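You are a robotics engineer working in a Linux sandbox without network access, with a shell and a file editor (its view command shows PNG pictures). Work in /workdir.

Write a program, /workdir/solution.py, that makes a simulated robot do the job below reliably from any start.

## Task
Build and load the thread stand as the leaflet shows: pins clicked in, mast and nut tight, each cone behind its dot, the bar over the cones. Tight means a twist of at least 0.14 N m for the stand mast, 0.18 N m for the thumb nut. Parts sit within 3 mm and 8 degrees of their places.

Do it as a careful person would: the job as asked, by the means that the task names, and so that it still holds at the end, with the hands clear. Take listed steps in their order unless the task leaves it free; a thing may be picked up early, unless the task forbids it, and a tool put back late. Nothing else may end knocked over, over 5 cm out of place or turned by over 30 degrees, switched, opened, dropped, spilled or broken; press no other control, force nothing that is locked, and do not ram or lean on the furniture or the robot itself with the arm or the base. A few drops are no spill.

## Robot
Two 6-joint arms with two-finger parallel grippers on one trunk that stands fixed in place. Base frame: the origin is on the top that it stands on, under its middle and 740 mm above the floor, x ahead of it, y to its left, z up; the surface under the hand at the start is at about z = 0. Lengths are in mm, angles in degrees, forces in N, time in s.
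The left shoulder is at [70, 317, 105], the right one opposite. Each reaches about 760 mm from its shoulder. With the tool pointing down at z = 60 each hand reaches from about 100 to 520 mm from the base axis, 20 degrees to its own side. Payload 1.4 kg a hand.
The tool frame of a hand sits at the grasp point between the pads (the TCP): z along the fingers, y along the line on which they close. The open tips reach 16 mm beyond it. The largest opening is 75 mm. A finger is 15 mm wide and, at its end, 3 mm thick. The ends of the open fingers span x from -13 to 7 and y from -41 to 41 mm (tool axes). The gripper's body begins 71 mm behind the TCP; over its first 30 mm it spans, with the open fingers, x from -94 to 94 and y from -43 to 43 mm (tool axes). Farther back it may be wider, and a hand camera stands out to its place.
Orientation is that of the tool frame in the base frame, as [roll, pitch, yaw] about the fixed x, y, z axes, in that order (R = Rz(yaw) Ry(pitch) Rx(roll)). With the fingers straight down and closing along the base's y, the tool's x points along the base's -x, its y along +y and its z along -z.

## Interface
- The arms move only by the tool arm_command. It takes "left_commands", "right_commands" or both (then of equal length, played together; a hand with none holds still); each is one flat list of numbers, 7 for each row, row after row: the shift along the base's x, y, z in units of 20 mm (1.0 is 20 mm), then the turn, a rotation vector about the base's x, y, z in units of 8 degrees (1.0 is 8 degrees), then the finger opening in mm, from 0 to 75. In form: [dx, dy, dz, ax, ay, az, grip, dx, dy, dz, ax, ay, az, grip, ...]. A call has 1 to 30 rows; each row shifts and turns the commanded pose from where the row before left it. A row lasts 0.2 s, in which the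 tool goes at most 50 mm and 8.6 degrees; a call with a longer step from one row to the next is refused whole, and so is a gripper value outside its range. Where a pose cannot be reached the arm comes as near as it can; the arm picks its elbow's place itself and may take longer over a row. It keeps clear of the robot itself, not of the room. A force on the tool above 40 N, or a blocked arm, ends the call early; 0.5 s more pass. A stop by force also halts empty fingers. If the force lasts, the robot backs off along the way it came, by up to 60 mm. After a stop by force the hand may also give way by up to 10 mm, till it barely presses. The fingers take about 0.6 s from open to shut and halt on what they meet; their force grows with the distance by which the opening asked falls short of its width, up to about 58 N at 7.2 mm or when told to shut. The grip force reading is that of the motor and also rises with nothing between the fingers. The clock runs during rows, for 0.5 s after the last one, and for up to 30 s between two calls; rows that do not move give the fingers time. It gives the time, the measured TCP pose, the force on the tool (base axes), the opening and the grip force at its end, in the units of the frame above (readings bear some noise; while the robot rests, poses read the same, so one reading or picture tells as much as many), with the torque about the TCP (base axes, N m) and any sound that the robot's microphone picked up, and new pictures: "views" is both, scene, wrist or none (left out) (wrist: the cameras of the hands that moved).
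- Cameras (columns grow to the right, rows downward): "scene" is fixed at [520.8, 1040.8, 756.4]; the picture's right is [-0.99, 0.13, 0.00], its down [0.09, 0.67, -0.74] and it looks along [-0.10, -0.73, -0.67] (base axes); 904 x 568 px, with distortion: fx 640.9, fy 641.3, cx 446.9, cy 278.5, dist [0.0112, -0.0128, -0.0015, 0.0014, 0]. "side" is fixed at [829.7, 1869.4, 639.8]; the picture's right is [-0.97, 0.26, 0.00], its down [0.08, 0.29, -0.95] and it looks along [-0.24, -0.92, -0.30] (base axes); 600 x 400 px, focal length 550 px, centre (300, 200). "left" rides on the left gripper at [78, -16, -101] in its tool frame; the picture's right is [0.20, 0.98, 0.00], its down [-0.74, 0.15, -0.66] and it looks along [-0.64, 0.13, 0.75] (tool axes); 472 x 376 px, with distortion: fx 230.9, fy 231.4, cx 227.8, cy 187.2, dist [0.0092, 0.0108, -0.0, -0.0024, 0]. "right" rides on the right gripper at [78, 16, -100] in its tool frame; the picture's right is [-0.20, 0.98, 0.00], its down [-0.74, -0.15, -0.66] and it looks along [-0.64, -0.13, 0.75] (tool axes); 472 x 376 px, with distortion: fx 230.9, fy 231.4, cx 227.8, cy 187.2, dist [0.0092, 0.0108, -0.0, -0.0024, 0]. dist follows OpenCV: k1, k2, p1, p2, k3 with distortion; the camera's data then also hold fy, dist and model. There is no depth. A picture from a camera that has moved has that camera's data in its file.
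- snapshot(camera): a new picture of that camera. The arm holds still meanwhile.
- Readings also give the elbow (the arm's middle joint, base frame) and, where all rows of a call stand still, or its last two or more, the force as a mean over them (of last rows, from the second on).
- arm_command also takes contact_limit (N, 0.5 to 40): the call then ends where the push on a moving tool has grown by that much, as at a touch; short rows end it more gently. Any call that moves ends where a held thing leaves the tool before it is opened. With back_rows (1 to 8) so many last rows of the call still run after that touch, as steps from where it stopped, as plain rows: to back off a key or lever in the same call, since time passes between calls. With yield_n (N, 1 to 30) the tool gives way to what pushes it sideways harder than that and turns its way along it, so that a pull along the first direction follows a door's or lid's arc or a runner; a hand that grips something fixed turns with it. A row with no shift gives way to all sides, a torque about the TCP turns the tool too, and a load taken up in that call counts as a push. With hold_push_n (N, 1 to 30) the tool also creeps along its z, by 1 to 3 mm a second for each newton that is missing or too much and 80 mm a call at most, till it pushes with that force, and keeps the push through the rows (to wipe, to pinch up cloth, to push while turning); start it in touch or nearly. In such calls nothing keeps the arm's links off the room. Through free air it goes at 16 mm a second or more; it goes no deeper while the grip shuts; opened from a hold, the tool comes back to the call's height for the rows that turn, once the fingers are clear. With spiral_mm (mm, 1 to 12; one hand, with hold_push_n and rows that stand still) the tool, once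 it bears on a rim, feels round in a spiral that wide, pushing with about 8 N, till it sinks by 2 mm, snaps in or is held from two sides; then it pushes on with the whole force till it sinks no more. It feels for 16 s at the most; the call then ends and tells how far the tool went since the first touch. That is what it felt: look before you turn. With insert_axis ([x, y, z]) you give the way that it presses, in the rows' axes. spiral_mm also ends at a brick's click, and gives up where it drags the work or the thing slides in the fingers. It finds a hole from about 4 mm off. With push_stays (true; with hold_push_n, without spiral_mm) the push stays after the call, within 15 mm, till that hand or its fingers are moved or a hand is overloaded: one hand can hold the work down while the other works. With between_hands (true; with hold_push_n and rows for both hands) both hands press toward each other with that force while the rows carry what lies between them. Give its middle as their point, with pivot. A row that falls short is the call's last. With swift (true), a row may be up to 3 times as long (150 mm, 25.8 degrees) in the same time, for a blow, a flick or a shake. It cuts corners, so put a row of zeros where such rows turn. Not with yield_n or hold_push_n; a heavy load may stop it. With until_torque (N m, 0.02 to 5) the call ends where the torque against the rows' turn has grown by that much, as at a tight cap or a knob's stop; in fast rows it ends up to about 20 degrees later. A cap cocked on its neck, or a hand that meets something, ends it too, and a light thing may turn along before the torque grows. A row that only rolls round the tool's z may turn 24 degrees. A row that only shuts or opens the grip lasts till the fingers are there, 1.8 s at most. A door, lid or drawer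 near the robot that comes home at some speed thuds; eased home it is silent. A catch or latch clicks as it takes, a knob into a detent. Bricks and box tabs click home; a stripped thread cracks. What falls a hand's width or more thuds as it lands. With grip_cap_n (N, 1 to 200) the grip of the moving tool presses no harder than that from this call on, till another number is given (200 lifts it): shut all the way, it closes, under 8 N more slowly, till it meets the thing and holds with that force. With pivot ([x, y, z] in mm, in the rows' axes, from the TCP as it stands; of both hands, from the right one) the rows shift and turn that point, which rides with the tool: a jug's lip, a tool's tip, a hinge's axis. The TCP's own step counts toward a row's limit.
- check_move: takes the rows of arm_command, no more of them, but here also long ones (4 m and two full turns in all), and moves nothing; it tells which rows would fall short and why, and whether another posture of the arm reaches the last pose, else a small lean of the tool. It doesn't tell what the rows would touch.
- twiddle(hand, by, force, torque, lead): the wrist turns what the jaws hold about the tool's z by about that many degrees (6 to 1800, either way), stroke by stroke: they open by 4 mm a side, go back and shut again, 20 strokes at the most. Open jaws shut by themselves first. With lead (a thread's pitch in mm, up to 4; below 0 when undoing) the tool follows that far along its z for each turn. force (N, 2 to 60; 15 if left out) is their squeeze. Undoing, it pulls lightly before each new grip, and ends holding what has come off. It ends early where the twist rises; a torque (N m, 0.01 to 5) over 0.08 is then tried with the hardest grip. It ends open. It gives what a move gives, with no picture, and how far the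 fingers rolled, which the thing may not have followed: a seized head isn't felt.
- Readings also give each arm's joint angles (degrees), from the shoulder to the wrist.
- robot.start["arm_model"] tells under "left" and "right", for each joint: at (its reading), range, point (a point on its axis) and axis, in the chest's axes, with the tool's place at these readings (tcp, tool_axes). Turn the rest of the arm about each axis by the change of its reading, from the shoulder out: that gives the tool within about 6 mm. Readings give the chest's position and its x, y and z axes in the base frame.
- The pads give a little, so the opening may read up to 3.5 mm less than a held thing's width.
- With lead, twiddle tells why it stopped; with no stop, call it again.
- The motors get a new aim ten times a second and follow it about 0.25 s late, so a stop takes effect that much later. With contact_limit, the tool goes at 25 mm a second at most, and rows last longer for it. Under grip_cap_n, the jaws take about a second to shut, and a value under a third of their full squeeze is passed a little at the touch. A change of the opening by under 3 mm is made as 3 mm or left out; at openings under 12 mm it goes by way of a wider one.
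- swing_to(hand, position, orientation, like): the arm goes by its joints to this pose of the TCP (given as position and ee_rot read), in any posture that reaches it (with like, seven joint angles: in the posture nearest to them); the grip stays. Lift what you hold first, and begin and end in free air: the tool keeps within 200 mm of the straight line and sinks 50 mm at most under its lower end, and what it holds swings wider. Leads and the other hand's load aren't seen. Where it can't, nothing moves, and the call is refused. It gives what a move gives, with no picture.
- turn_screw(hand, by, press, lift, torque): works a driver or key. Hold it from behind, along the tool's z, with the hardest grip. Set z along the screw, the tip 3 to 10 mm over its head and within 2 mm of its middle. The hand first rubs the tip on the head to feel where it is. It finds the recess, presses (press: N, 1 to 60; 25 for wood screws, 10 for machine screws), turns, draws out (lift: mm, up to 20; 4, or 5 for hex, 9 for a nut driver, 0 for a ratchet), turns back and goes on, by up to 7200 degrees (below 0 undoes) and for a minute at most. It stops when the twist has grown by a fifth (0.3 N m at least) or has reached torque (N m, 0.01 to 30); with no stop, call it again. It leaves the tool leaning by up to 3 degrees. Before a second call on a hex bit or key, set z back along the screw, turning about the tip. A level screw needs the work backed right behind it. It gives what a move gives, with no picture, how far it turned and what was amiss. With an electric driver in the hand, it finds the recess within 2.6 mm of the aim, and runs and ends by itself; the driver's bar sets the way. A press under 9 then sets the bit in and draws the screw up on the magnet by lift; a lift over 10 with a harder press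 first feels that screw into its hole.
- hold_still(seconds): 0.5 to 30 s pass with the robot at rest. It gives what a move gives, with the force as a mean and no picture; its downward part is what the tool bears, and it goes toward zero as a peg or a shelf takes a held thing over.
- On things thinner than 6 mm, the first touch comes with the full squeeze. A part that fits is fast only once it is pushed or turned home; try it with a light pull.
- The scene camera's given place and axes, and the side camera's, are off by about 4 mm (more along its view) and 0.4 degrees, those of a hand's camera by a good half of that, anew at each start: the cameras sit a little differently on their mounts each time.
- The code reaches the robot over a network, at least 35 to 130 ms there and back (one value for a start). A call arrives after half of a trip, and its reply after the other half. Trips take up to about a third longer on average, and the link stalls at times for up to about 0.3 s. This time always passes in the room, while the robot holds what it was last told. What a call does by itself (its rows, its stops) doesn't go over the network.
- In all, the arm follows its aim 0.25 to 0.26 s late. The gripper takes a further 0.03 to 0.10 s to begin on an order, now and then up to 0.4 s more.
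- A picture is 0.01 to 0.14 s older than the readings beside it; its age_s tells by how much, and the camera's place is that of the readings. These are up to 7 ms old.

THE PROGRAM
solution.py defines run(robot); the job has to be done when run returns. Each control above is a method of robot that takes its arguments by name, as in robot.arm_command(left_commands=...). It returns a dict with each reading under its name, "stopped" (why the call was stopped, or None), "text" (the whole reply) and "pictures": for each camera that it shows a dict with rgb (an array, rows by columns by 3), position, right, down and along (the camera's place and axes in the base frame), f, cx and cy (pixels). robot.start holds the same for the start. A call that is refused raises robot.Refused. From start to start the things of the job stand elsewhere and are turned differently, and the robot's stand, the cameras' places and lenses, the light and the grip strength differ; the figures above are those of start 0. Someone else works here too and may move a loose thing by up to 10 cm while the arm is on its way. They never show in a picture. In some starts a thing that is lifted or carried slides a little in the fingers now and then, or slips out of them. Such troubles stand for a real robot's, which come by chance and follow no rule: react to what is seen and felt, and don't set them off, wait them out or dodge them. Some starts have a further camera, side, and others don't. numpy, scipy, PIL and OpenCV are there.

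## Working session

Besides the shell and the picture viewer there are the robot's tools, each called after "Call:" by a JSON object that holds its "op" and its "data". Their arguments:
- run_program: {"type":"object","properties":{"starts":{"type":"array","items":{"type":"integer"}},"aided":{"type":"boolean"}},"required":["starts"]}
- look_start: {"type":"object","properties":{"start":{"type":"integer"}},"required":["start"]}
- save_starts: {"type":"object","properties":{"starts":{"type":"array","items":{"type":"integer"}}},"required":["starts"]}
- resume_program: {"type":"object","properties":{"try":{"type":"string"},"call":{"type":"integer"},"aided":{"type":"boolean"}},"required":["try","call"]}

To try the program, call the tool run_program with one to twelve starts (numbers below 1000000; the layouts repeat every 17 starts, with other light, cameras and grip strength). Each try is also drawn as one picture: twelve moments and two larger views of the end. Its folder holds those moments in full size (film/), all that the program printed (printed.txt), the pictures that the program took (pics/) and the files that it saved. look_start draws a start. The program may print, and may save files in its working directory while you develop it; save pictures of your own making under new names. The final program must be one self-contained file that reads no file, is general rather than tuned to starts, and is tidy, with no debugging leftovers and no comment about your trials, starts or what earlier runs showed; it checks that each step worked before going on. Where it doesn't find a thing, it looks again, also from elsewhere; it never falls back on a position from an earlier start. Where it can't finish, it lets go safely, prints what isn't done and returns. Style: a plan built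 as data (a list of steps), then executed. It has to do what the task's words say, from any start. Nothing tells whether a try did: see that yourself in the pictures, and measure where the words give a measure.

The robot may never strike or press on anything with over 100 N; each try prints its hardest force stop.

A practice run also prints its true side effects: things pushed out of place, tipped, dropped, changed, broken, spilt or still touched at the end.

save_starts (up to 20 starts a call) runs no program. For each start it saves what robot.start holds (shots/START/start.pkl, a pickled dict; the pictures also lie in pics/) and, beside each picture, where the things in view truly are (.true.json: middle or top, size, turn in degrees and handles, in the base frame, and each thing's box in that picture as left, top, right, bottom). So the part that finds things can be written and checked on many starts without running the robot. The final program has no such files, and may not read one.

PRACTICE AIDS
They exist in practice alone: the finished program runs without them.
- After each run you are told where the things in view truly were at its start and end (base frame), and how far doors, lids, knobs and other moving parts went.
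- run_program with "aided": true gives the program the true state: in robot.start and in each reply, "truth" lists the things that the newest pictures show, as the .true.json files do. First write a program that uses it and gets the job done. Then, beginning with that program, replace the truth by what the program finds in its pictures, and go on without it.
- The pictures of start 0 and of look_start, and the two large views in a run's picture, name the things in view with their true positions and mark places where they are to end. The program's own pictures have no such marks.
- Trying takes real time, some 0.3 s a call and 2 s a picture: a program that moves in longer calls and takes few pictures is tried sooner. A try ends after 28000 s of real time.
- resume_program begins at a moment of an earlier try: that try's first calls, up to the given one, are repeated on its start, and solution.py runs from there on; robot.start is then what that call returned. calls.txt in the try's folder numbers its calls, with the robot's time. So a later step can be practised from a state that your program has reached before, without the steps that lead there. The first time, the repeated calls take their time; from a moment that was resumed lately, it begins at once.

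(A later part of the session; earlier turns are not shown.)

```bash
cd /workdir && ls -la . dev dev/src runs && cat dev/build.py && cat dev/src/00_head.py dev/src/10_kin.py
```

```text
.:
total 40
drwxr-xr-x  8 agent agent 4096 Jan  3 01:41 .
drwxr-xr-x 22 root  root  4096 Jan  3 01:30 ..
drwxr-xr-x  3 agent agent 4096 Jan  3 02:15 dev
drwxr-xr-x  2 agent agent 4096 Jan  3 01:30 pics
drwxr-xr-x  4 agent agent 4096 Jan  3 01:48 runs
drwxr-xr-x 39 agent agent 4096 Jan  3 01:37 shots
-rw-r--r--  1 agent agent 5255 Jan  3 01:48 solution.py
drwxr-xr-x  3 agent agent 4096 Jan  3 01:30 start0
drwxr-xr-x  2 agent agent 4096 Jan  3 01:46 tmp

dev:
total 88
drwxr-xr-x 3 agent agent  4096 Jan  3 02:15 .
drwxr-xr-x 8 agent agent  4096 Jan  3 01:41 ..
-rw-r--r-- 1 agent agent  3759 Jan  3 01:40 base.py
-rw-r--r-- 1 agent agent   279 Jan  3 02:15 build.py
-rw-r--r-- 1 agent agent   711 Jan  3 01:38 cam.py
-rw-r--r-- 1 agent agent  3241 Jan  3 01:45 eng0.py
-rw-r--r-- 1 agent agent  1360 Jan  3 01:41 exp1.py
-rw-r--r-- 1 agent agent  1496 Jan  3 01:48 exp2.py
-rw-r--r-- 1 agent agent   829 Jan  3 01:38 kin0.py
-rw-r--r-- 1 agent agent   954 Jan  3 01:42 mont.py
-rw-r--r-- 1 agent agent   972 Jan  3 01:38 ortho.py
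-rw-r--r-- 1 agent agent  3902 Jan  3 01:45 platefit.py
-rw-r--r-- 1 agent agent 33106 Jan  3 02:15 sol.py
drwxr-xr-x 2 agent agent  4096 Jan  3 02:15 src

dev/src:
total 52
drwxr-xr-x 2 agent agent  4096 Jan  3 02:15 .
drwxr-xr-x 3 agent agent  4096 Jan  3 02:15 ..
-rw-r--r-- 1 agent agent  2262 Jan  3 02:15 00_head.py
-rw-r--r-- 1 agent agent  5914 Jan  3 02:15 10_kin.py
-rw-r--r-- 1 agent agent  8217 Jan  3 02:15 20_shapes.py
-rw-r--r-- 1 agent agent  5218 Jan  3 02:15 30_belief.py
-rw-r--r-- 1 agent agent 11495 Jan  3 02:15 40_vision.py

runs:
total 16
drwxr-xr-x 4 agent agent 4096 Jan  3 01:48 .
drwxr-xr-x 8 agent agent 4096 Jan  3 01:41 ..
drwxr-xr-x 4 agent agent 4096 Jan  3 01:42 003_start1
drwxr-xr-x 4 agent agent 4096 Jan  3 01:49 004_start1
import glob,sys
src=''.join(open(f).read() for f in sorted(glob.glob('/workdir/dev/src/*.py')))
open('/workdir/dev/sol.py','w').write(src)
if len(sys.argv)>1:
    extra=''.join(open(f).read() for f in sys.argv[1:] if f!='-')
    open('/workdir/solution.py','w').write(src+extra)
"""Build and load the thread stand as its leaflet shows.

One Kalman filter holds the places of all things and the errors of the arms and cameras; it is
updated by fitting the outlines of the things to every picture. The plan is a list of steps. Each
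step picks a part, carries it on a collision-free path, homes in by sight, fits it and checks it.
Lengths are in mm, angles in degrees (rotation vectors in radians), forces in N.
"""
import itertools
from dataclasses import dataclass

import cv2
import numpy as np
from scipy.spatial.transform import Rotation

UP = np.array([0.0, 0.0, 1.0])
DEG = np.pi / 180


class Trouble(Exception):
    """A part of a step did not work out."""


# ---------------------------------------------------------------- rigid motions

def rot(vector):
    return cv2.Rodrigues(np.array(vector, float))[0]


def rotvec(R):
    return Rotation.from_matrix(R).as_rotvec()


def norm(v):
    return np.linalg.norm(v, axis=-1)


def unit(v):
    return v / (norm(v)[..., None] + 1e-12)


def pose(p=(0, 0, 0), R=None, yaw=0.0):
    T = np.eye(4)
    T[:3, :3] = rot(UP * yaw * DEG) if R is None else R
    T[:3, 3] = p
    return T


def inv(T):
    return pose(-T[:3, :3].T @ T[:3, 3], T[:3, :3].T)


def carry(T, points):
    return np.asarray(points, float) @ T[:3, :3].T + T[:3, 3]


def shifted(T, by):
    return pose(T[:3, 3] + by, T[:3, :3])


def turned(T, vector, about):
    R = rot(vector)
    return pose(about + R @ (T[:3, 3] - about), R @ T[:3, :3])


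def blend(A, B, t):
    turn = rot(t * rotvec(B[:3, :3] @ A[:3, :3].T))
    return pose(A[:3, 3] + t * (B[:3, 3] - A[:3, 3]), turn @ A[:3, :3])


def angle_between(A, B):
    return norm(rotvec(B[:3, :3] @ A[:3, :3].T)) / DEG


def bearing(v):
    return np.arctan2(v[1], v[0]) / DEG


def towards(heading):
    return np.array([np.cos(heading * DEG), np.sin(heading * DEG), 0.0])


def wrap(angle, period=360):
    return (angle + period / 2) % period - period / 2


def tilt_of(T):
    return np.arccos(np.clip(T[2, 2], -1, 1)) / DEG


def tool_pose(p, heading, pitch):
    """The fingers close along a level line and lean from straight down towards the heading."""
    return pose(p, rot(UP * heading * DEG) @ rot((0, -pitch * DEG, 0)) @ np.diag([-1.0, 1, -1]))


# ---------------------------------------------------------------- the robot's build

SIGN = {"left": 1.0, "right": -1.0}
JOINT_LOW = np.array([-148.0, -88, 14, -88, 2, -118])
JOINT_HIGH = np.array([173.0, 118, 175, 88, 178, 118])
UPPER_ARM, FOREARM, FOREARM_DROP, WRIST, HAND, HAND_OFFSET = 264.0, 245.0, 60.0, 74.0, 166.3, 44.0
OPEN = 75.0


def arm_base(side):
    return np.array([60.0, 300 * SIGN[side], 105.0])


def forward(side, q):
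    """Tool poses, and a point on and the direction of each joint's axis, for rows of angles."""
    s = SIGN[side]
    q = np.atleast_2d(q)[:, :, None] * DEG
    out = np.cos(q[:, 0]) * [1, 0, 0] - s * np.sin(q[:, 0]) * [0, 1, 0]
    across = np.cross(UP, out)

    def leaning(angle):
        return np.sin(angle) * out + np.cos(angle) * UP

    base = np.broadcast_to(arm_base(side), out.shape)
    shoulder = base + 20 * out
    elbow = shoulder + UPPER_ARM * leaning(q[:, 1])
    bend = q[:, 1] + q[:, 2]
    wrist = elbow + FOREARM * leaning(bend) - FOREARM_DROP * leaning(bend + np.pi / 2)
    link, side_axis = leaning(bend + q[:, 3]), leaning(bend + q[:, 3] + np.pi / 2)
    knuckle = wrist + WRIST * link
    z = np.sin(q[:, 4]) * link - s * np.cos(q[:, 4]) * across
    x = np.cos(q[:, 5]) * side_axis - s * np.sin(q[:, 5]) * np.cross(z, side_axis)
    T = np.zeros((len(q), 4, 4))
    T[:, :3] = np.stack([x, np.cross(z, x), z, knuckle + HAND * z + HAND_OFFSET * x], -1)
    T[:, 3, 3] = 1
    points = np.stack([base, shoulder, elbow, wrist, knuckle, knuckle], 1)
    axes = np.stack([-s * UP + 0 * out, across, across, across, -s * side_axis, -s * z], 1)
    return T, points, axes


def inverse(side, T):
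    """Joint angles for tool poses, elbow up; NaN where the arm is too short."""
    s = SIGN[side]
    T = np.reshape(T, (-1, 4, 4))
    x, z = T[:, :3, 0], T[:, :3, 2]
    knuckle = T[:, :3, 3] - HAND_OFFSET * x - HAND * z - arm_base(side)
    out = unit(knuckle * [1, 1, 0])
    across = np.cross(UP, out)
    sideways = (z * across).sum(1)
    link = unit(z - sideways[:, None] * across)
    wrist = knuckle - WRIST * link
    r, h = (wrist * out).sum(1) - 20, wrist[:, 2]
    lower = np.hypot(FOREARM, FOREARM_DROP)
    c = (r * r + h * h - UPPER_ARM ** 2 - lower ** 2) / (2 * UPPER_ARM * lower)
    bend = np.arccos(np.where(np.abs(c) <= 1, c, np.nan))
    q2 = np.arctan2(r, h) - np.arctan2(lower * np.sin(bend), UPPER_ARM + lower * c)
    q3 = bend + np.arctan2(FOREARM_DROP, FOREARM)
    q4 = wrap(np.arctan2((link * out).sum(1), link[:, 2]) - q2 - q3, 2 * np.pi)
    side_axis = np.cross(across, link)
    q6 = -s * np.arctan2((x * np.cross(z, side_axis)).sum(1), (x * side_axis).sum(1))
    q1 = -s * np.arctan2(out[:, 1], out[:, 0])
    return np.stack([q1, q2, q3, q4, np.arccos(np.clip(-s * sideways, -1, 1)), q6], 1) / DEG


def joint_margin(q):
    return np.nan_to_num(np.minimum(q - JOINT_LOW, JOINT_HIGH - q).min(-1), nan=-99.0)


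def ball_chain(a, b, radius, count):
    return [(*p, radius) for p in np.linspace(a, b, count)]


def hand_balls(side, gap):
    """Balls (x, y, z, radius) that fill the hand, in its tool frame."""
    balls = []
    for z, far, thick in ((15, -8, 4), (9, -13, 4), (2, -18, 5), (-6, -23, 6.5), (-15, -30, 9),
                          (-27, -38, 14), (-41, -49, 20), (-58, -80, 25)):
        r = thick / 2
        for y in (-gap / 2 - r, gap / 2 + r):
            balls += ball_chain((5 - r, y, z), (far + r, y, z), r, 2 + int((5 - far) / (thick + 7)))
    for y in (-34, -11, 11, 34):
        balls += ball_chain((-10, y, -84), (-78, y, -84), 16, 4)
    balls += ball_chain((-44, 0, -112), (-44, 0, -170), 34, 3)
    balls += ball_chain((0, 4, -140), (66, 14, -116), 10, 5) + [(86, 17, -109, 20)]
    return np.array(balls) * [1, -SIGN[side], 1, 1]


def link_balls(points, axes, side):
    """Balls that fill wrist, forearm, elbow and upper arm, for rows of postures."""
    _, shoulder, elbow, wrist, knuckle, _ = np.moveaxis(points, 1, 0)
    balls = [(knuckle - 52 * -SIGN[side] * axes[:, 4], 40), (knuckle, 36), (wrist, 42)]
    crest = elbow + FOREARM_DROP * unit(np.cross(wrist - elbow, axes[:, 2]))
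    balls += [(wrist + t * (crest - wrist), 36) for t in (0.2, 0.4, 0.6, 0.8)]
    balls += [(crest, 48), (elbow, 56)]
    balls += [(elbow + t * (shoulder - elbow), 42) for t in (0.2, 0.4, 0.6, 0.8, 1)]
    return np.stack([np.c_[c, np.full(len(c), r)] for c, r in balls], 1)


def foot_balls(side):
    x, y, _ = arm_base(side)
    return np.array(ball_chain((x, y, 15), (x, y, 60), 44, 2))


POLE_BALLS = np.array(ball_chain((0, 0, 15), (0, 0, 60), 52, 2)
                      + ball_chain((0, 0, 100), (-130, 0, 640), 32, 13))

# Edges of the right hand's open fingers that its camera sees against the background, as
# (finger, from, to); y counts from the finger's inner face and the dark side lies to the left.
FINGER_EDGES = (
    (-1, (-43.7, 0, -33.7), (-9, 0, 12.5)), (-1, (4.3, -3, 14), (4.8, -6.6, -9)),
    (-1, (4.8, -8, -14), (4.5, -23.5, -49)), (1, (-9, 0, 14), (-44, 0, -43)),
    (1, (4.8, 6.6, -9), (4.8, 2.6, 14)), (1, (4.5, 23.5, -49), (5.1, 8, -14)))


def hand_outlines(side, gap):
    """Corner points of the convex pieces of the hand that block its own camera's view."""
    pieces = [[(-11, -47, -70), (-11, 47, -70), (2, -47, -100), (2, 47, -100), (-11, 0, -125)],
              [(4, y - gap / 2, z) for y in (-25, 36) for z in (-60, -68)]
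              + [(-45, y - gap / 2, -68) for y in (-25, 36)]]
    for finger in (-1, 1):
        tip = [(5, 0, 18), (5, 3, 18), (-7, 0, 18), (-7, 3, 18)]
        waist = [(5, 0, -11), (5, 7, -11), (-26, 0, -11), (-26, 7, -11)]
        root = [(5, 0, -65), (5, 25, -52), (5, 25, -65), (-58, 0, -60), (-58, 25, -60)]
        for piece in (tip + waist, waist + root):
            pieces.append([(x, finger * (gap / 2 + y), z) for x, y, z in piece])
    return [np.array(piece, float) * [1, -SIGN[side], 1] for piece in pieces]
```

```bash
cd /workdir && cat dev/src/20_shapes.py dev/src/30_belief.py dev/src/40_vision.py
```

```text
# ---------------------------------------------------------------- the shapes of the things

# Weights of red, green and blue by which a thing of that tone stands out from what lies round it.
CONTRAST = {None: (0, 0, 0), "white": (0.35, 0.15, 0.5), "dark": (-0.6, -0.4, 0),
            "mint": (-1, 0.5, 0.5), "red": (0.8, -0.8, 0), "green": (-0.5, 1, -0.5),
            "blue": (-0.7, 0, 0.7), "yellow": (0.3, 0.4, -0.7), "pink": (0.5, -1, 0.5)}
THREAD_COLOURS = ("yellow", "green", "red", "blue")


class Shape:
    """Upright round bodies (x, y, [(radius, z), ...], tone), rims on level faces
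    (x, y, z, radius, tone inside) and slabs (half x, half y, low z, high z, tone)."""

    def __init__(self, bodies=(), rims=(), slabs=()):
        self.bodies, self.rims, self.slabs = bodies, rims, slabs
        self.drums = np.array([(x, y, z0, z1, r0, r1) for x, y, profile, _ in bodies
                               for (r0, z0), (r1, z1) in zip(profile, profile[1:]) if z1 > z0],
                              float).reshape(-1, 6)
        self.height = max([*self.drums[:, 3], *(slab[3] for slab in slabs)])
        self.radius = max([*(norm(self.drums[:, :2]) + self.drums[:, 4:].max(1)),
                           *(np.hypot(*slab[:2]) for slab in slabs)])

    def outline(self, eye, step):
        """Rows of (point, tangent, outward direction, contrast, is-contour) as seen from eye."""
        rows = []

        def add(points, tangent, outward, tone, contour):
            rows.append(np.hstack([np.broadcast_to(a, (len(points), np.shape(a)[-1])) for a in
                                   (points, tangent, outward, CONTRAST[tone], [contour])]))

        def circle(x, y, z, r):
            count = max(12, int(2 * np.pi * r / step))
            a = np.arange(count) * 2 * np.pi / count
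            radial = np.c_[np.cos(a), np.sin(a), 0 * a]
            return (x, y, z) + r * radial, np.cross(UP, radial), radial

        def line(a, b):
            count = max(1, int(norm(b - a) / step))
            return a + (np.arange(count)[:, None] + 0.5) / count * (b - a), unit(b - a)

        for x, y, profile, tone in self.bodies:
            corners = np.array([(0, profile[0][1]), *profile, (0, profile[-1][1])], float)
            faces = unit(np.diff(corners, axis=0)[:, ::-1] * [1, -1])
            for (r, z), below, above in zip(profile, faces, faces[1:]):
                if below[0] * above[1] - below[1] * above[0] <= 0:
                    continue
                points, tangent, radial = circle(x, y, z, r)
                front = [((eye - points) * (f[0] * radial + f[1] * UP)).sum(1) > 0
                         for f in (below, above)]
                middle = unit(below + above)
                k = front[0] != front[1]
                add(points[k], tangent[k], middle[0] * radial[k] + middle[1] * UP, tone, 1)
                if tone is None and below @ above < 0.5:
                    k = front[0] & front[1]
                    add(points[k], tangent[k], radial[k], None, 0)
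            for (r0, z0), (r1, z1) in zip(profile, profile[1:]):
                away = eye - (x, y, 0)
                ratio = (r0 + (r1 - r0) * (eye[2] - z0) / max(z1 - z0, 1e-6)) / norm(away[:2])
                if z1 - z0 < 1 or abs(ratio) >= 1:
                    continue
                for sense in (-1, 1):
                    radial = towards(bearing(away) + sense * np.arccos(ratio) / DEG)
                    add(*line((x, y, z0) + r0 * radial, (x, y, z1) + r1 * radial), radial, tone, 1)
        for x, y, z, r, tone in self.rims:
            if eye[2] > z:
                add(*circle(x, y, z, r), tone, 0)
        for hx, hy, low, high, tone in self.slabs:
            for out, reach, half in (((1, 0, 0), hx, hy), ((-1, 0, 0), hx, hy),
                                     ((0, 1, 0), hy, hx), ((0, -1, 0), hy, hx)):
                out = np.array(out, float)
                z = low if eye @ out > reach else high
                middle, along = reach * out + z * UP, (half - 3) * np.cross(UP, out)
                add(*line(middle - along, middle + along), out + (UP if z == high else -UP), tone, 1)
        return np.vstack(rows)

    def blocks(self, start, end):
        """Which of the straight lines from start to end run through the shape."""
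        way = end - start
        way = np.where(np.abs(way) < 1e-9, 1e-9, way)
        hit = np.zeros(len(start), bool)
        for hx, hy, low, high, _ in self.slabs:
            a = ([0.3 - hx, 0.3 - hy, low + 0.3] - start) / way
            b = ([hx - 0.3, hy - 0.3, high - 0.3] - start) / way
            hit |= np.minimum(a, b).max(1).clip(0) < np.maximum(a, b).min(1).clip(None, 1)
        x, y, z0, z1, r0, r1 = self.drums.T[:, :, None]
        a, b = (z0 + 0.05 - start[:, 2]) / way[:, 2], (z1 - 0.05 - start[:, 2]) / way[:, 2]
        first, last = np.minimum(a, b).clip(0), np.maximum(a, b).clip(None, 1)
        slope = (r1 - r0) / (z1 - z0)
        px, py = start[:, 0] - x, start[:, 1] - y
        r, dr = r0 - 0.3 + slope * (start[:, 2] - z0), slope * way[:, 2]
        square = way[:, 0] ** 2 + way[:, 1] ** 2 - dr ** 2
        linear = px * way[:, 0] + py * way[:, 1] - r * dr
        nearest = np.clip(-linear / np.maximum(square, 1e-9), first, last)
        inside = np.min([(square * t + 2 * linear) * t for t in (first, nearest, last)], 0)
        return hit | ((first < last) & (inside + px ** 2 + py ** 2 - r ** 2 < 0)).any(0)

    def distance(self, points):
        """How far points lie from the shape; below zero inside it."""
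        gaps = [np.stack([np.abs(points[:, 0]) - hx, np.abs(points[:, 1]) - hy,
                          np.maximum(low - points[:, 2], points[:, 2] - high)])
                for hx, hy, low, high, _ in self.slabs]
        for x, y, z0, z1, r0, r1 in self.drums:
            r = r0 + (r1 - r0) * np.clip((points[:, 2] - z0) / (z1 - z0), 0, 1)
            gaps.append(np.stack([np.hypot(points[:, 0] - x, points[:, 1] - y) - r,
                                  np.maximum(z0 - points[:, 2], points[:, 2] - z1)]))
        return np.min([np.sqrt((g.clip(0) ** 2).sum(0)) + g.max(0).clip(None, 0) for g in gaps], 0)


def rod(radius, low, high, tone=None, at=(0, 0)):
    return (*at, [(radius, low), (radius, high)], tone)


# The plate's x runs from the dots to the sockets, its y along their row.
ROW_X, DOT_X, RING_X, PLATE_TOP, BOSS_TOP, STUD_TOP = 18.4, -43.4, -37.5, 12.0, 26.0, 42.0
STATIONS = (135.0, 58.0, -58.0, -135.0)
RACK_MAST, RACK_PINS, RACK_FLOOR = -100.0, (-44.0, 4.0, 52.0, 100.0), 10.0
RACK_TOP, PIN_LENGTH, MAST_SHOULDER, MAST_LENGTH = 25.0, 82.0, 165.0, 185.0


def plate_shape(dots=(None,) * 4):
    return Shape(
        [rod(13, PLATE_TOP, BOSS_TOP - 0.3, at=(ROW_X, y)) for y in STATIONS]
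        + [rod(11.2, PLATE_TOP, BOSS_TOP, at=(ROW_X, 0)),
           rod(3.7, BOSS_TOP, STUD_TOP, at=(ROW_X, 0)), rod(23, PLATE_TOP, 20, at=(RING_X, 0))],
        [(ROW_X, y, BOSS_TOP - 0.3, 6.25, "dark") for y in STATIONS]
        + [(DOT_X, y, PLATE_TOP, 8.9, tone) for y, tone in zip(STATIONS, dots)],
        [(61.9, 174.3, 1.0, PLATE_TOP - 1, "mint")])


def cone_shape(colour):
    return Shape([(0, 0, [(28, 0), (19, 100)], colour), rod(14, 100, 108, "white")],
                 [(0, 0, 108, 10, "dark")])


SHAPES = {
    "plate": plate_shape(),
    "rack": Shape([rod(11, RACK_FLOOR, RACK_TOP, at=(0, y)) for y in RACK_PINS]
                  + [rod(13, RACK_FLOOR, RACK_TOP, at=(0, RACK_MAST))],
                  slabs=[(23, 125, 0, RACK_FLOOR, None)]),
    "mast": Shape([rod(8, 0, MAST_SHOULDER), rod(12.5, 125, 153, "dark"),
                   rod(3.7, MAST_SHOULDER, MAST_LENGTH)]),
    "pin": Shape([(0, 0, [(6, 0), (6, 75), (4, PIN_LENGTH)], None)]),
    "holder": Shape([(0, 0, [(28, 0), (28, 4), (17, 4), (15, 36), (12.5, 40)], "white")],
                    [(0, 0, 40, 6.8, "dark")]),
    "bar": Shape(rims=[(0, 0, 10, 4.5, "dark")] + [(0, y, 10, 5, "dark") for y in STATIONS],
                 slabs=[(11, 150, 0, 10, "white")]),
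    "nut": Shape([rod(15, 0, 18, "dark")], [(0, 0, 18, 4.3, "dark")]),
    "cushion": Shape([rod(19, 0, 15, "white"),
                      (0, 0, [(18, 15), (17, 21), (13.5, 27), (8, 31.3), (2, 33)], "pink")]),
}


# ---------------------------------------------------------------- what is known, and how well

class Belief:
    """The joint covariance of all frames' errors."""

    def __init__(self):
        self.cov = np.zeros((0, 0))
        self.frames = []

    def admit(self, frame, sigma):
        start = len(self.cov)
        self.cov = np.pad(self.cov, (0, len(sigma)))
        frame.index = np.arange(start, len(self.cov))
        self.frames.append(frame)
        self.reset(frame.index, sigma)

    def reset(self, index, sigma):
        self.cov[index] = 0
        self.cov[:, index] = 0
        self.loosen(index, sigma)

    def loosen(self, index, sigma):
        self.cov[index, index] += np.square(sigma)

    def nudge(self, change):
        for frame in self.frames:
            if change[frame.index].any():
                frame.nudge(change[frame.index])

    def save(self):
        return self.cov.copy(), [frame.value.copy() for frame in self.frames]

    def restore(self, saved):
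        self.cov = saved[0].copy()
        for frame, value in zip(self.frames, saved[1]):
            frame.value = value.copy()


def spread(xy=0.0, z=0.0, tilt=0.0, yaw=0.0):
    return np.array([xy, xy, z, tilt * DEG, tilt * DEG, yaw * DEG])


class Frame:
    """An uncertain pose relative to a parent frame (None: the robot's base frame)."""

    def __init__(self, belief, parent, value, sigma):
        self.belief, self.parent, self.value = belief, parent, value
        belief.admit(self, sigma)

    def pose(self):
        return self.parent.pose() @ self.value if self.parent else self.value

    def at(self, point=(0, 0, 0)):
        return carry(self.pose(), point)

    def nudge(self, change):
        self.value = self.value @ pose(change[:3], rot(change[3:]))

    def twists(self):
        """How each error moves this frame: rows of shift at the base's origin, then of turn."""
        out = self.parent.twists() if self.parent else np.zeros((6, len(self.belief.cov)))
        T = self.pose()
        out[:3, self.index[:3]] = out[3:, self.index[3:]] = T[:3, :3]
        out[:3, self.index[3:]] = np.cross(T[:3, 3], T[:3, :3].T).T
        return out


class Joints:
    """An arm's read pose, put right by a lasting offset and a changing play in each joint."""

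    OFFSET = np.array([0.4, 0.4, 0.4, 0.6, 0.6, 0.6]) * DEG
    PLAY = np.array([0.15, 0.15, 0.15, 0.25, 0.25, 0.25]) * DEG

    def __init__(self, belief, side):
        self.belief, self.side, self.value = belief, side, np.zeros(12)
        self.read = self.q = self.levers = None
        belief.admit(self, np.r_[self.OFFSET, self.PLAY])

    def update(self, read, q):
        """Take a new reading; the play is forgotten as far as the joints have moved."""
        if self.q is not None:
            keep = np.exp(-(np.abs(q - self.q) + 0.1 * norm(q - self.q)) / 2) * 0.95
            play, cov = self.index[6:], self.belief.cov
            self.value[6:] *= keep
            cov[play] *= keep[:, None]
            cov[:, play] *= keep
            self.belief.loosen(play, self.PLAY * np.sqrt(1 - keep ** 2))
        self.read, self.q = read, q
        self.levers = self.levers_at(q)

    def levers_at(self, q):
        _, points, axes = forward(self.side, q)
        return np.c_[np.cross(points[0], axes[0]), axes[0]].T

    def correction(self, levers, read):
        twist = levers @ (self.value[:6] + self.value[6:])
        return pose(read[:3, 3] + twist[:3] + np.cross(twist[3:], read[:3, 3]),
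                    rot(twist[3:]) @ read[:3, :3])

    def pose(self):
        return self.correction(self.levers, self.read)

    def nudge(self, change):
        self.value = self.value + change

    def twists(self):
        out = np.zeros((6, len(self.belief.cov)))
        out[:, self.index] = np.tile(self.levers, 2)
        return out


class Thing(Frame):
    """A thing on the table, on another thing or in a hand; its origin is the middle of its foot."""

    def __init__(self, belief, kind, parent, value, sigma, colour=None):
        super().__init__(belief, parent, value, sigma)
        self.kind, self.colour = kind, colour
        self.name = f"{colour} {kind}" if colour else kind
        self.shape = cone_shape(colour) if kind == "cone" else SHAPES[kind]

    def attach(self, parent, value, sigma):
        self.parent, self.value = parent, value
        self.belief.reset(self.index, sigma)

    def outline(self, eye, step):
        return self.shape.outline(eye, step)


class Fingers:
    """The open fingers as a mark by which a hand's camera finds its place on the hand."""

    shape = None

    def __init__(self, tool, side, gap):
        self.pose, self.twists, self.side, self.gap = tool.pose, tool.twists, side, gap

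    def outline(self, eye, step):
        mirror = np.array([1, -SIGN[self.side], 1])
        rows = []
        for finger, a, b in FINGER_EDGES:
            points = (np.linspace(a, b, 16) + (0, finger * self.gap / 2, 0)) * mirror
            tangent = unit(points[-1] - points[0])
            outward = unit(np.cross(points[0] - eye, tangent)) * mirror[1]
            rows += [np.r_[p, tangent, outward, CONTRAST["dark"], 0] for p in points]
        return np.array(rows)


# ---------------------------------------------------------------- seeing

WOOD = np.array([128.0, 95.0, 65.0])
HUES = {"wood": (0.28, -0.35), "grey": (0.0, 0.0), "mint": (-0.22, -0.06), "yellow": (0.15, -1.2),
        "green": (-0.8, -0.7), "red": (1.3, 0.0), "blue": (-0.5, 0.6), "pink": (0.65, 0.22)}
TONES = [*HUES, "white", "dark"]


def camera_pose(picture):
    u, _, vt = np.linalg.svd(np.array([picture[k] for k in ("right", "down", "along")], float).T)
    return pose(picture["position"], u @ vt)


class View:
    """A picture, with the frame of its camera and what blocks its sight."""

    def __init__(self, picture, camera, balls):
        self.camera, self.balls, self.frozen = camera, balls, None
        self.focal = np.array([picture["f"], picture.get("fy", picture["f"])])
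        self.centre = np.array([picture["cx"], picture["cy"]])
        self.lens = np.array(picture.get("dist", np.zeros(5)), float)
        self.image = cv2.GaussianBlur(picture["rgb"].astype(np.float32), (0, 0), 0.7)
        self.size = np.array(self.image.shape[1::-1])
        self.covered = np.zeros(self.image.shape[:2], np.uint8)
        self.labels = None

    def pose(self):
        return self.camera.pose() if self.frozen is None else self.frozen

    def pixels(self, local):
        depth = np.maximum(local[..., 2], 1.0)
        x, y = local[..., 0] / depth, local[..., 1] / depth
        r2 = np.minimum(x * x + y * y, 4)
        k1, k2, p1, p2, k3 = self.lens
        grow = 1 + r2 * (k1 + r2 * (k2 + r2 * k3)) + 2 * (p1 * y + p2 * x)
        return np.stack([x * grow + p2 * r2, y * grow + p1 * r2], -1) * self.focal + self.centre

    def project(self, points):
        return self.pixels(carry(inv(self.pose()), points))

    def cover(self, pieces):
        """Mask the convex hulls of sets of points."""
        for piece in pieces:
            hull = cv2.convexHull(self.project(piece).clip(-2000, 2000).round().astype(np.int32))
            cv2.fillConvexPoly(self.covered, hull, 1)
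        self.covered = cv2.dilate(self.covered, np.ones((7, 7), np.uint8))

    def lookup(self, array, uv):
        u, v = np.moveaxis(np.clip(uv + 0.5, 0, self.size - 1).astype(int), -1, 0)
        return array[v, u]

    def inside(self, uv):
        return ((uv > 3) & (uv < self.size - 4)).all(-1)

    def behind_robot(self, points):
        eye = self.pose()[:3, 3]
        centres, rays = self.balls[:, :3] - eye, unit(points - eye)
        along = rays @ centres.T
        miss = (centres ** 2).sum(1) - along ** 2
        return ((miss < self.balls[:, 3] ** 2) & (along > 0)
                & (along < norm(points - eye)[:, None])).any(1)

    def balance(self, gain):
        """Bring the table's wood to its usual colour; returns the gain, for views without wood."""
        x, y = np.meshgrid(np.arange(100, 620, 8.0), np.arange(-500, 500, 8.0))
        uv = self.project(np.c_[x.ravel(), y.ravel(), 0 * x.ravel()])
        r, g, b = colours = self.lookup(self.image, uv[self.inside(uv)]).T
        wood = (r > 1.14 * g) & (r < 1.8 * g) & (g > 1.14 * b) & (g < 2.2 * b)
        if wood.sum() > 150:
            gain = WOOD / np.median(colours[:, wood], 1)
        self.image *= gain.astype(np.float32)
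        return gain

    def tones(self):
        """Each pixel's index in TONES."""
        if self.labels is None:
            r, g, b = np.moveaxis(np.log(self.image + 8), -1, 0)
            self.labels = np.argmin([(r - g - x) ** 2 + (b - g - y) ** 2
                                     for x, y in HUES.values()], 0).astype(np.uint8)
            level, grey = self.image.max(2), self.labels == TONES.index("grey")
            self.labels[grey & (level > 135)] = TONES.index("white")
            self.labels[grey & (level < 85) | (level < 35)] = TONES.index("dark")
        return self.labels


def strength(difference, contrast):
    """How well colour steps from outside to inside an edge agree with its tone."""
    signed = (difference * contrast).sum(-1)
    return np.where(contrast.any(-1), signed, norm(difference) * 0.8)


class Edges:
    """The outline points of a group of things that a view shows."""

    def __init__(self, view, group, others):
        self.view, self.group = view, group
        eye = view.pose()[:3, 3]
        rows, owner = [], []
        for k, thing in enumerate(group):
            T = thing.pose()
            local_eye = carry(inv(T), eye)
            found = thing.outline(local_eye, 4 * max(norm(local_eye), 110) / view.focal[0])
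            if thing.shape:
                near = found[:, :3] + 1.2 * unit(found[:, 6:9])
                far = near + 60 * unit(near - local_eye)
                found = found[(found[:, 12] == 0) | ~thing.shape.blocks(near, far)
                              | ~found[:, 9:12].any(1)]
            points = carry(T, found[:, :3])
            uv = view.project(points)
            keep = view.inside(uv) & ((points - eye) @ view.pose()[:3, 2] > 20)
            if thing.shape:
                keep &= (view.lookup(view.covered, uv) == 0) & ~view.behind_robot(points)
            rows.append(np.c_[found, points, found[:, 3:6] @ T[:3, :3].T,
                              found[:, 6:9] @ T[:3, :3].T][keep])
            owner += [k] * keep.sum()
        rows, owner = np.vstack(rows), np.array(owner, int)
        for thing in others:
            if len(rows):
                to_local = inv(thing.pose())
                free = ~thing.shape.blocks(carry(to_local, rows[:, 13:16]), carry(to_local, eye))
                rows, owner = rows[free], owner[free]
        self.local, self.contrast, self.owner = rows[:, :3], rows[:, 9:12], owner
        points = rows[:, 13:16]
        uv = view.project(points)
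        self.normal = unit(view.project(points + 0.1 * rows[:, 16:19]) - uv)[:, ::-1] * [1, -1]
        outward = view.project(points + 0.1 * rows[:, 19:22]) - uv
        self.normal *= np.where((outward * self.normal).sum(1) < 0, -1, 1)[:, None]

    def __len__(self):
        return len(self.owner)

    def points(self):
        poses = np.array([thing.pose() for thing in self.group])[self.owner]
        return np.einsum("nij,nj->ni", poses[:, :3, :3], self.local) + poses[:, :3, 3]

    def slopes(self):
        """How each point's pixel moves with each error of the belief."""
        view, points = self.view, self.points()
        T = view.pose()
        local = carry(inv(T), points)
        by_point = (T[:3, :2].T - (local[:, :2] / local[:, 2:])[:, :, None] * T[:3, 2]) \
            * (view.focal / local[:, 2:])[:, :, None]
        by_twist = np.concatenate([by_point, np.cross(points[:, None], by_point)], 2)
        own = view.camera.twists() * (view.frozen is None)
        out = np.zeros((len(self), 2, own.shape[1]))
        for k, thing in enumerate(self.group):
            out[self.owner == k] = by_twist[self.owner == k] @ (thing.twists() - own)
        return out

    def agreement(self, uv, width, pick=slice(None)):
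        """The share of the points that lie on a fitting colour step, for trial sets of pixels."""
        step = width * self.normal[pick]
        difference = (self.view.lookup(self.view.image, uv - step)
                      - self.view.lookup(self.view.image, uv + step))
        return np.clip(strength(difference, self.contrast[pick]) / 45, -0.3, 1).mean(-1)

    def search(self, reach):
        """The picture's edge next to each point: its pixel, its offset and a weight."""
        uv = self.view.project(self.points())
        s = np.arange(-reach - 1, reach + 1.01, 0.5)
        line = (uv[:, None] + s[:, None] * self.normal[:, None]).astype(np.float32)
        colours = cv2.remap(self.view.image, line, None, cv2.INTER_CUBIC,
                            borderMode=cv2.BORDER_REPLICATE)
        g = strength(colours[:, :-2] - colours[:, 2:], self.contrast[:, None])
        peak = (g[:, 1:-1] >= g[:, 2:]) & (g[:, 1:-1] > g[:, :-2]) & (g[:, 1:-1] > 2.5)
        merit = peak * np.sqrt(g[:, 1:-1].clip(0)) * np.exp(-(s[2:-2] / reach) ** 2)
        best, row = merit.argmax(1), np.arange(len(uv))
        a, b, c = (g[row, best + k] for k in range(3))
        offset = s[best + 2] + np.clip(0.25 * (a - c) / np.minimum(a - 2 * b + c, -1e-6), -0.3, 0.3)
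        weight = np.clip(b / 12, 0, 1) * (merit.max(1) > 0)
        return uv + offset[:, None] * self.normal, offset, weight

    def support(self):
        """For each thing of the group: its number of points, and the share that lie on edges."""
        if not len(self):
            return [(0, 0.0)] * len(self.group)
        _, offset, weight = self.search(2)
        good = (np.abs(offset) < 1.1) & (weight > 0.3)
        return [(int((self.owner == k).sum()), good[self.owner == k].sum()
                 / max((self.owner == k).sum(), 1)) for k in range(len(self.group))]


def rough_fit(edges, cov, limit):
    """Try the errors that move the outline most on a grid; returns the best, and the grid's step."""
    pick = slice(None, None, max(1, len(edges) // 200))
    slopes = edges.slopes()[pick]
    values, vectors = np.linalg.eigh(cov)
    root = vectors * np.sqrt(values.clip(0))
    across = np.einsum("nk,nkj->nj", edges.normal[pick], slopes) @ root
    values, vectors = np.linalg.eigh(across.T @ across / len(across))
    sizes, modes = np.sqrt(values[:-5:-1].clip(1e-9)), root @ vectors[:, :-5:-1]
    reach, step = np.minimum(3 * sizes, limit), 1.2
    while np.prod(2 * (reach / step).astype(int) + 1) > 4000:
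        step *= 1.15
    grid = np.array(list(itertools.product(*(np.arange(-n, n + 1) for n in
                                             (reach / step).astype(int))))) * step / sizes
    uv = edges.view.project(edges.points()[pick]) + np.einsum("nkj,hj->hnk", slopes @ modes, grid)
    merit = edges.agreement(uv, 0.6 + 0.8 * step, pick) - 0.008 * (grid ** 2).sum(1)
    return modes @ grid[merit.argmax()], step


def fit(belief, view, group, others, needed=0.5):
    """Update the belief from the group's outline in a view, if enough of it lies on edges.
    Returns each thing's number of visible outline points and the share of them on edges."""
    edges = Edges(view, group, others)
    if len(edges) < 15:
        return [(0, 0.0)] * len(group)
    saved, cov = belief.save(), belief.cov
    total, step = np.zeros(len(cov)), np.inf
    for _ in range(3):
        if step > 2 and len(edges) >= 15:
            change, step = rough_fit(edges, cov, 2.5 * step)
            belief.nudge(change)
            total += change
            edges = Edges(view, group, others)
    for k, reach in enumerate((5, 4, 3, 2.5, 2, 1.5)):
        if len(edges) < 15:
            belief.restore(saved)
            return [(0, 0.0)] * len(group)
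        target, _, weight = edges.search(reach)
        H = np.einsum("nk,nkj->nj", edges.normal, edges.slopes())
        miss = ((target - view.project(edges.points())) * edges.normal).sum(1)
        change = np.zeros(len(cov))
        for _ in range(3):
            weighted = H.T * weight / (1 + ((miss - H @ change) / (0.3 * reach)) ** 2)
            gain = cov @ np.linalg.inv(np.eye(len(cov)) + weighted @ H @ cov)
            change = gain @ (weighted @ (miss + H @ total)) - total
        belief.nudge(change)
        total += change
        if k in (1, 3):
            edges = Edges(view, group, others)
    support = edges.support()
    if sum(n * share for n, share in support) < needed * len(edges):
        belief.restore(saved)
    else:
        belief.cov = (gain + gain.T) / 2
    return support
```

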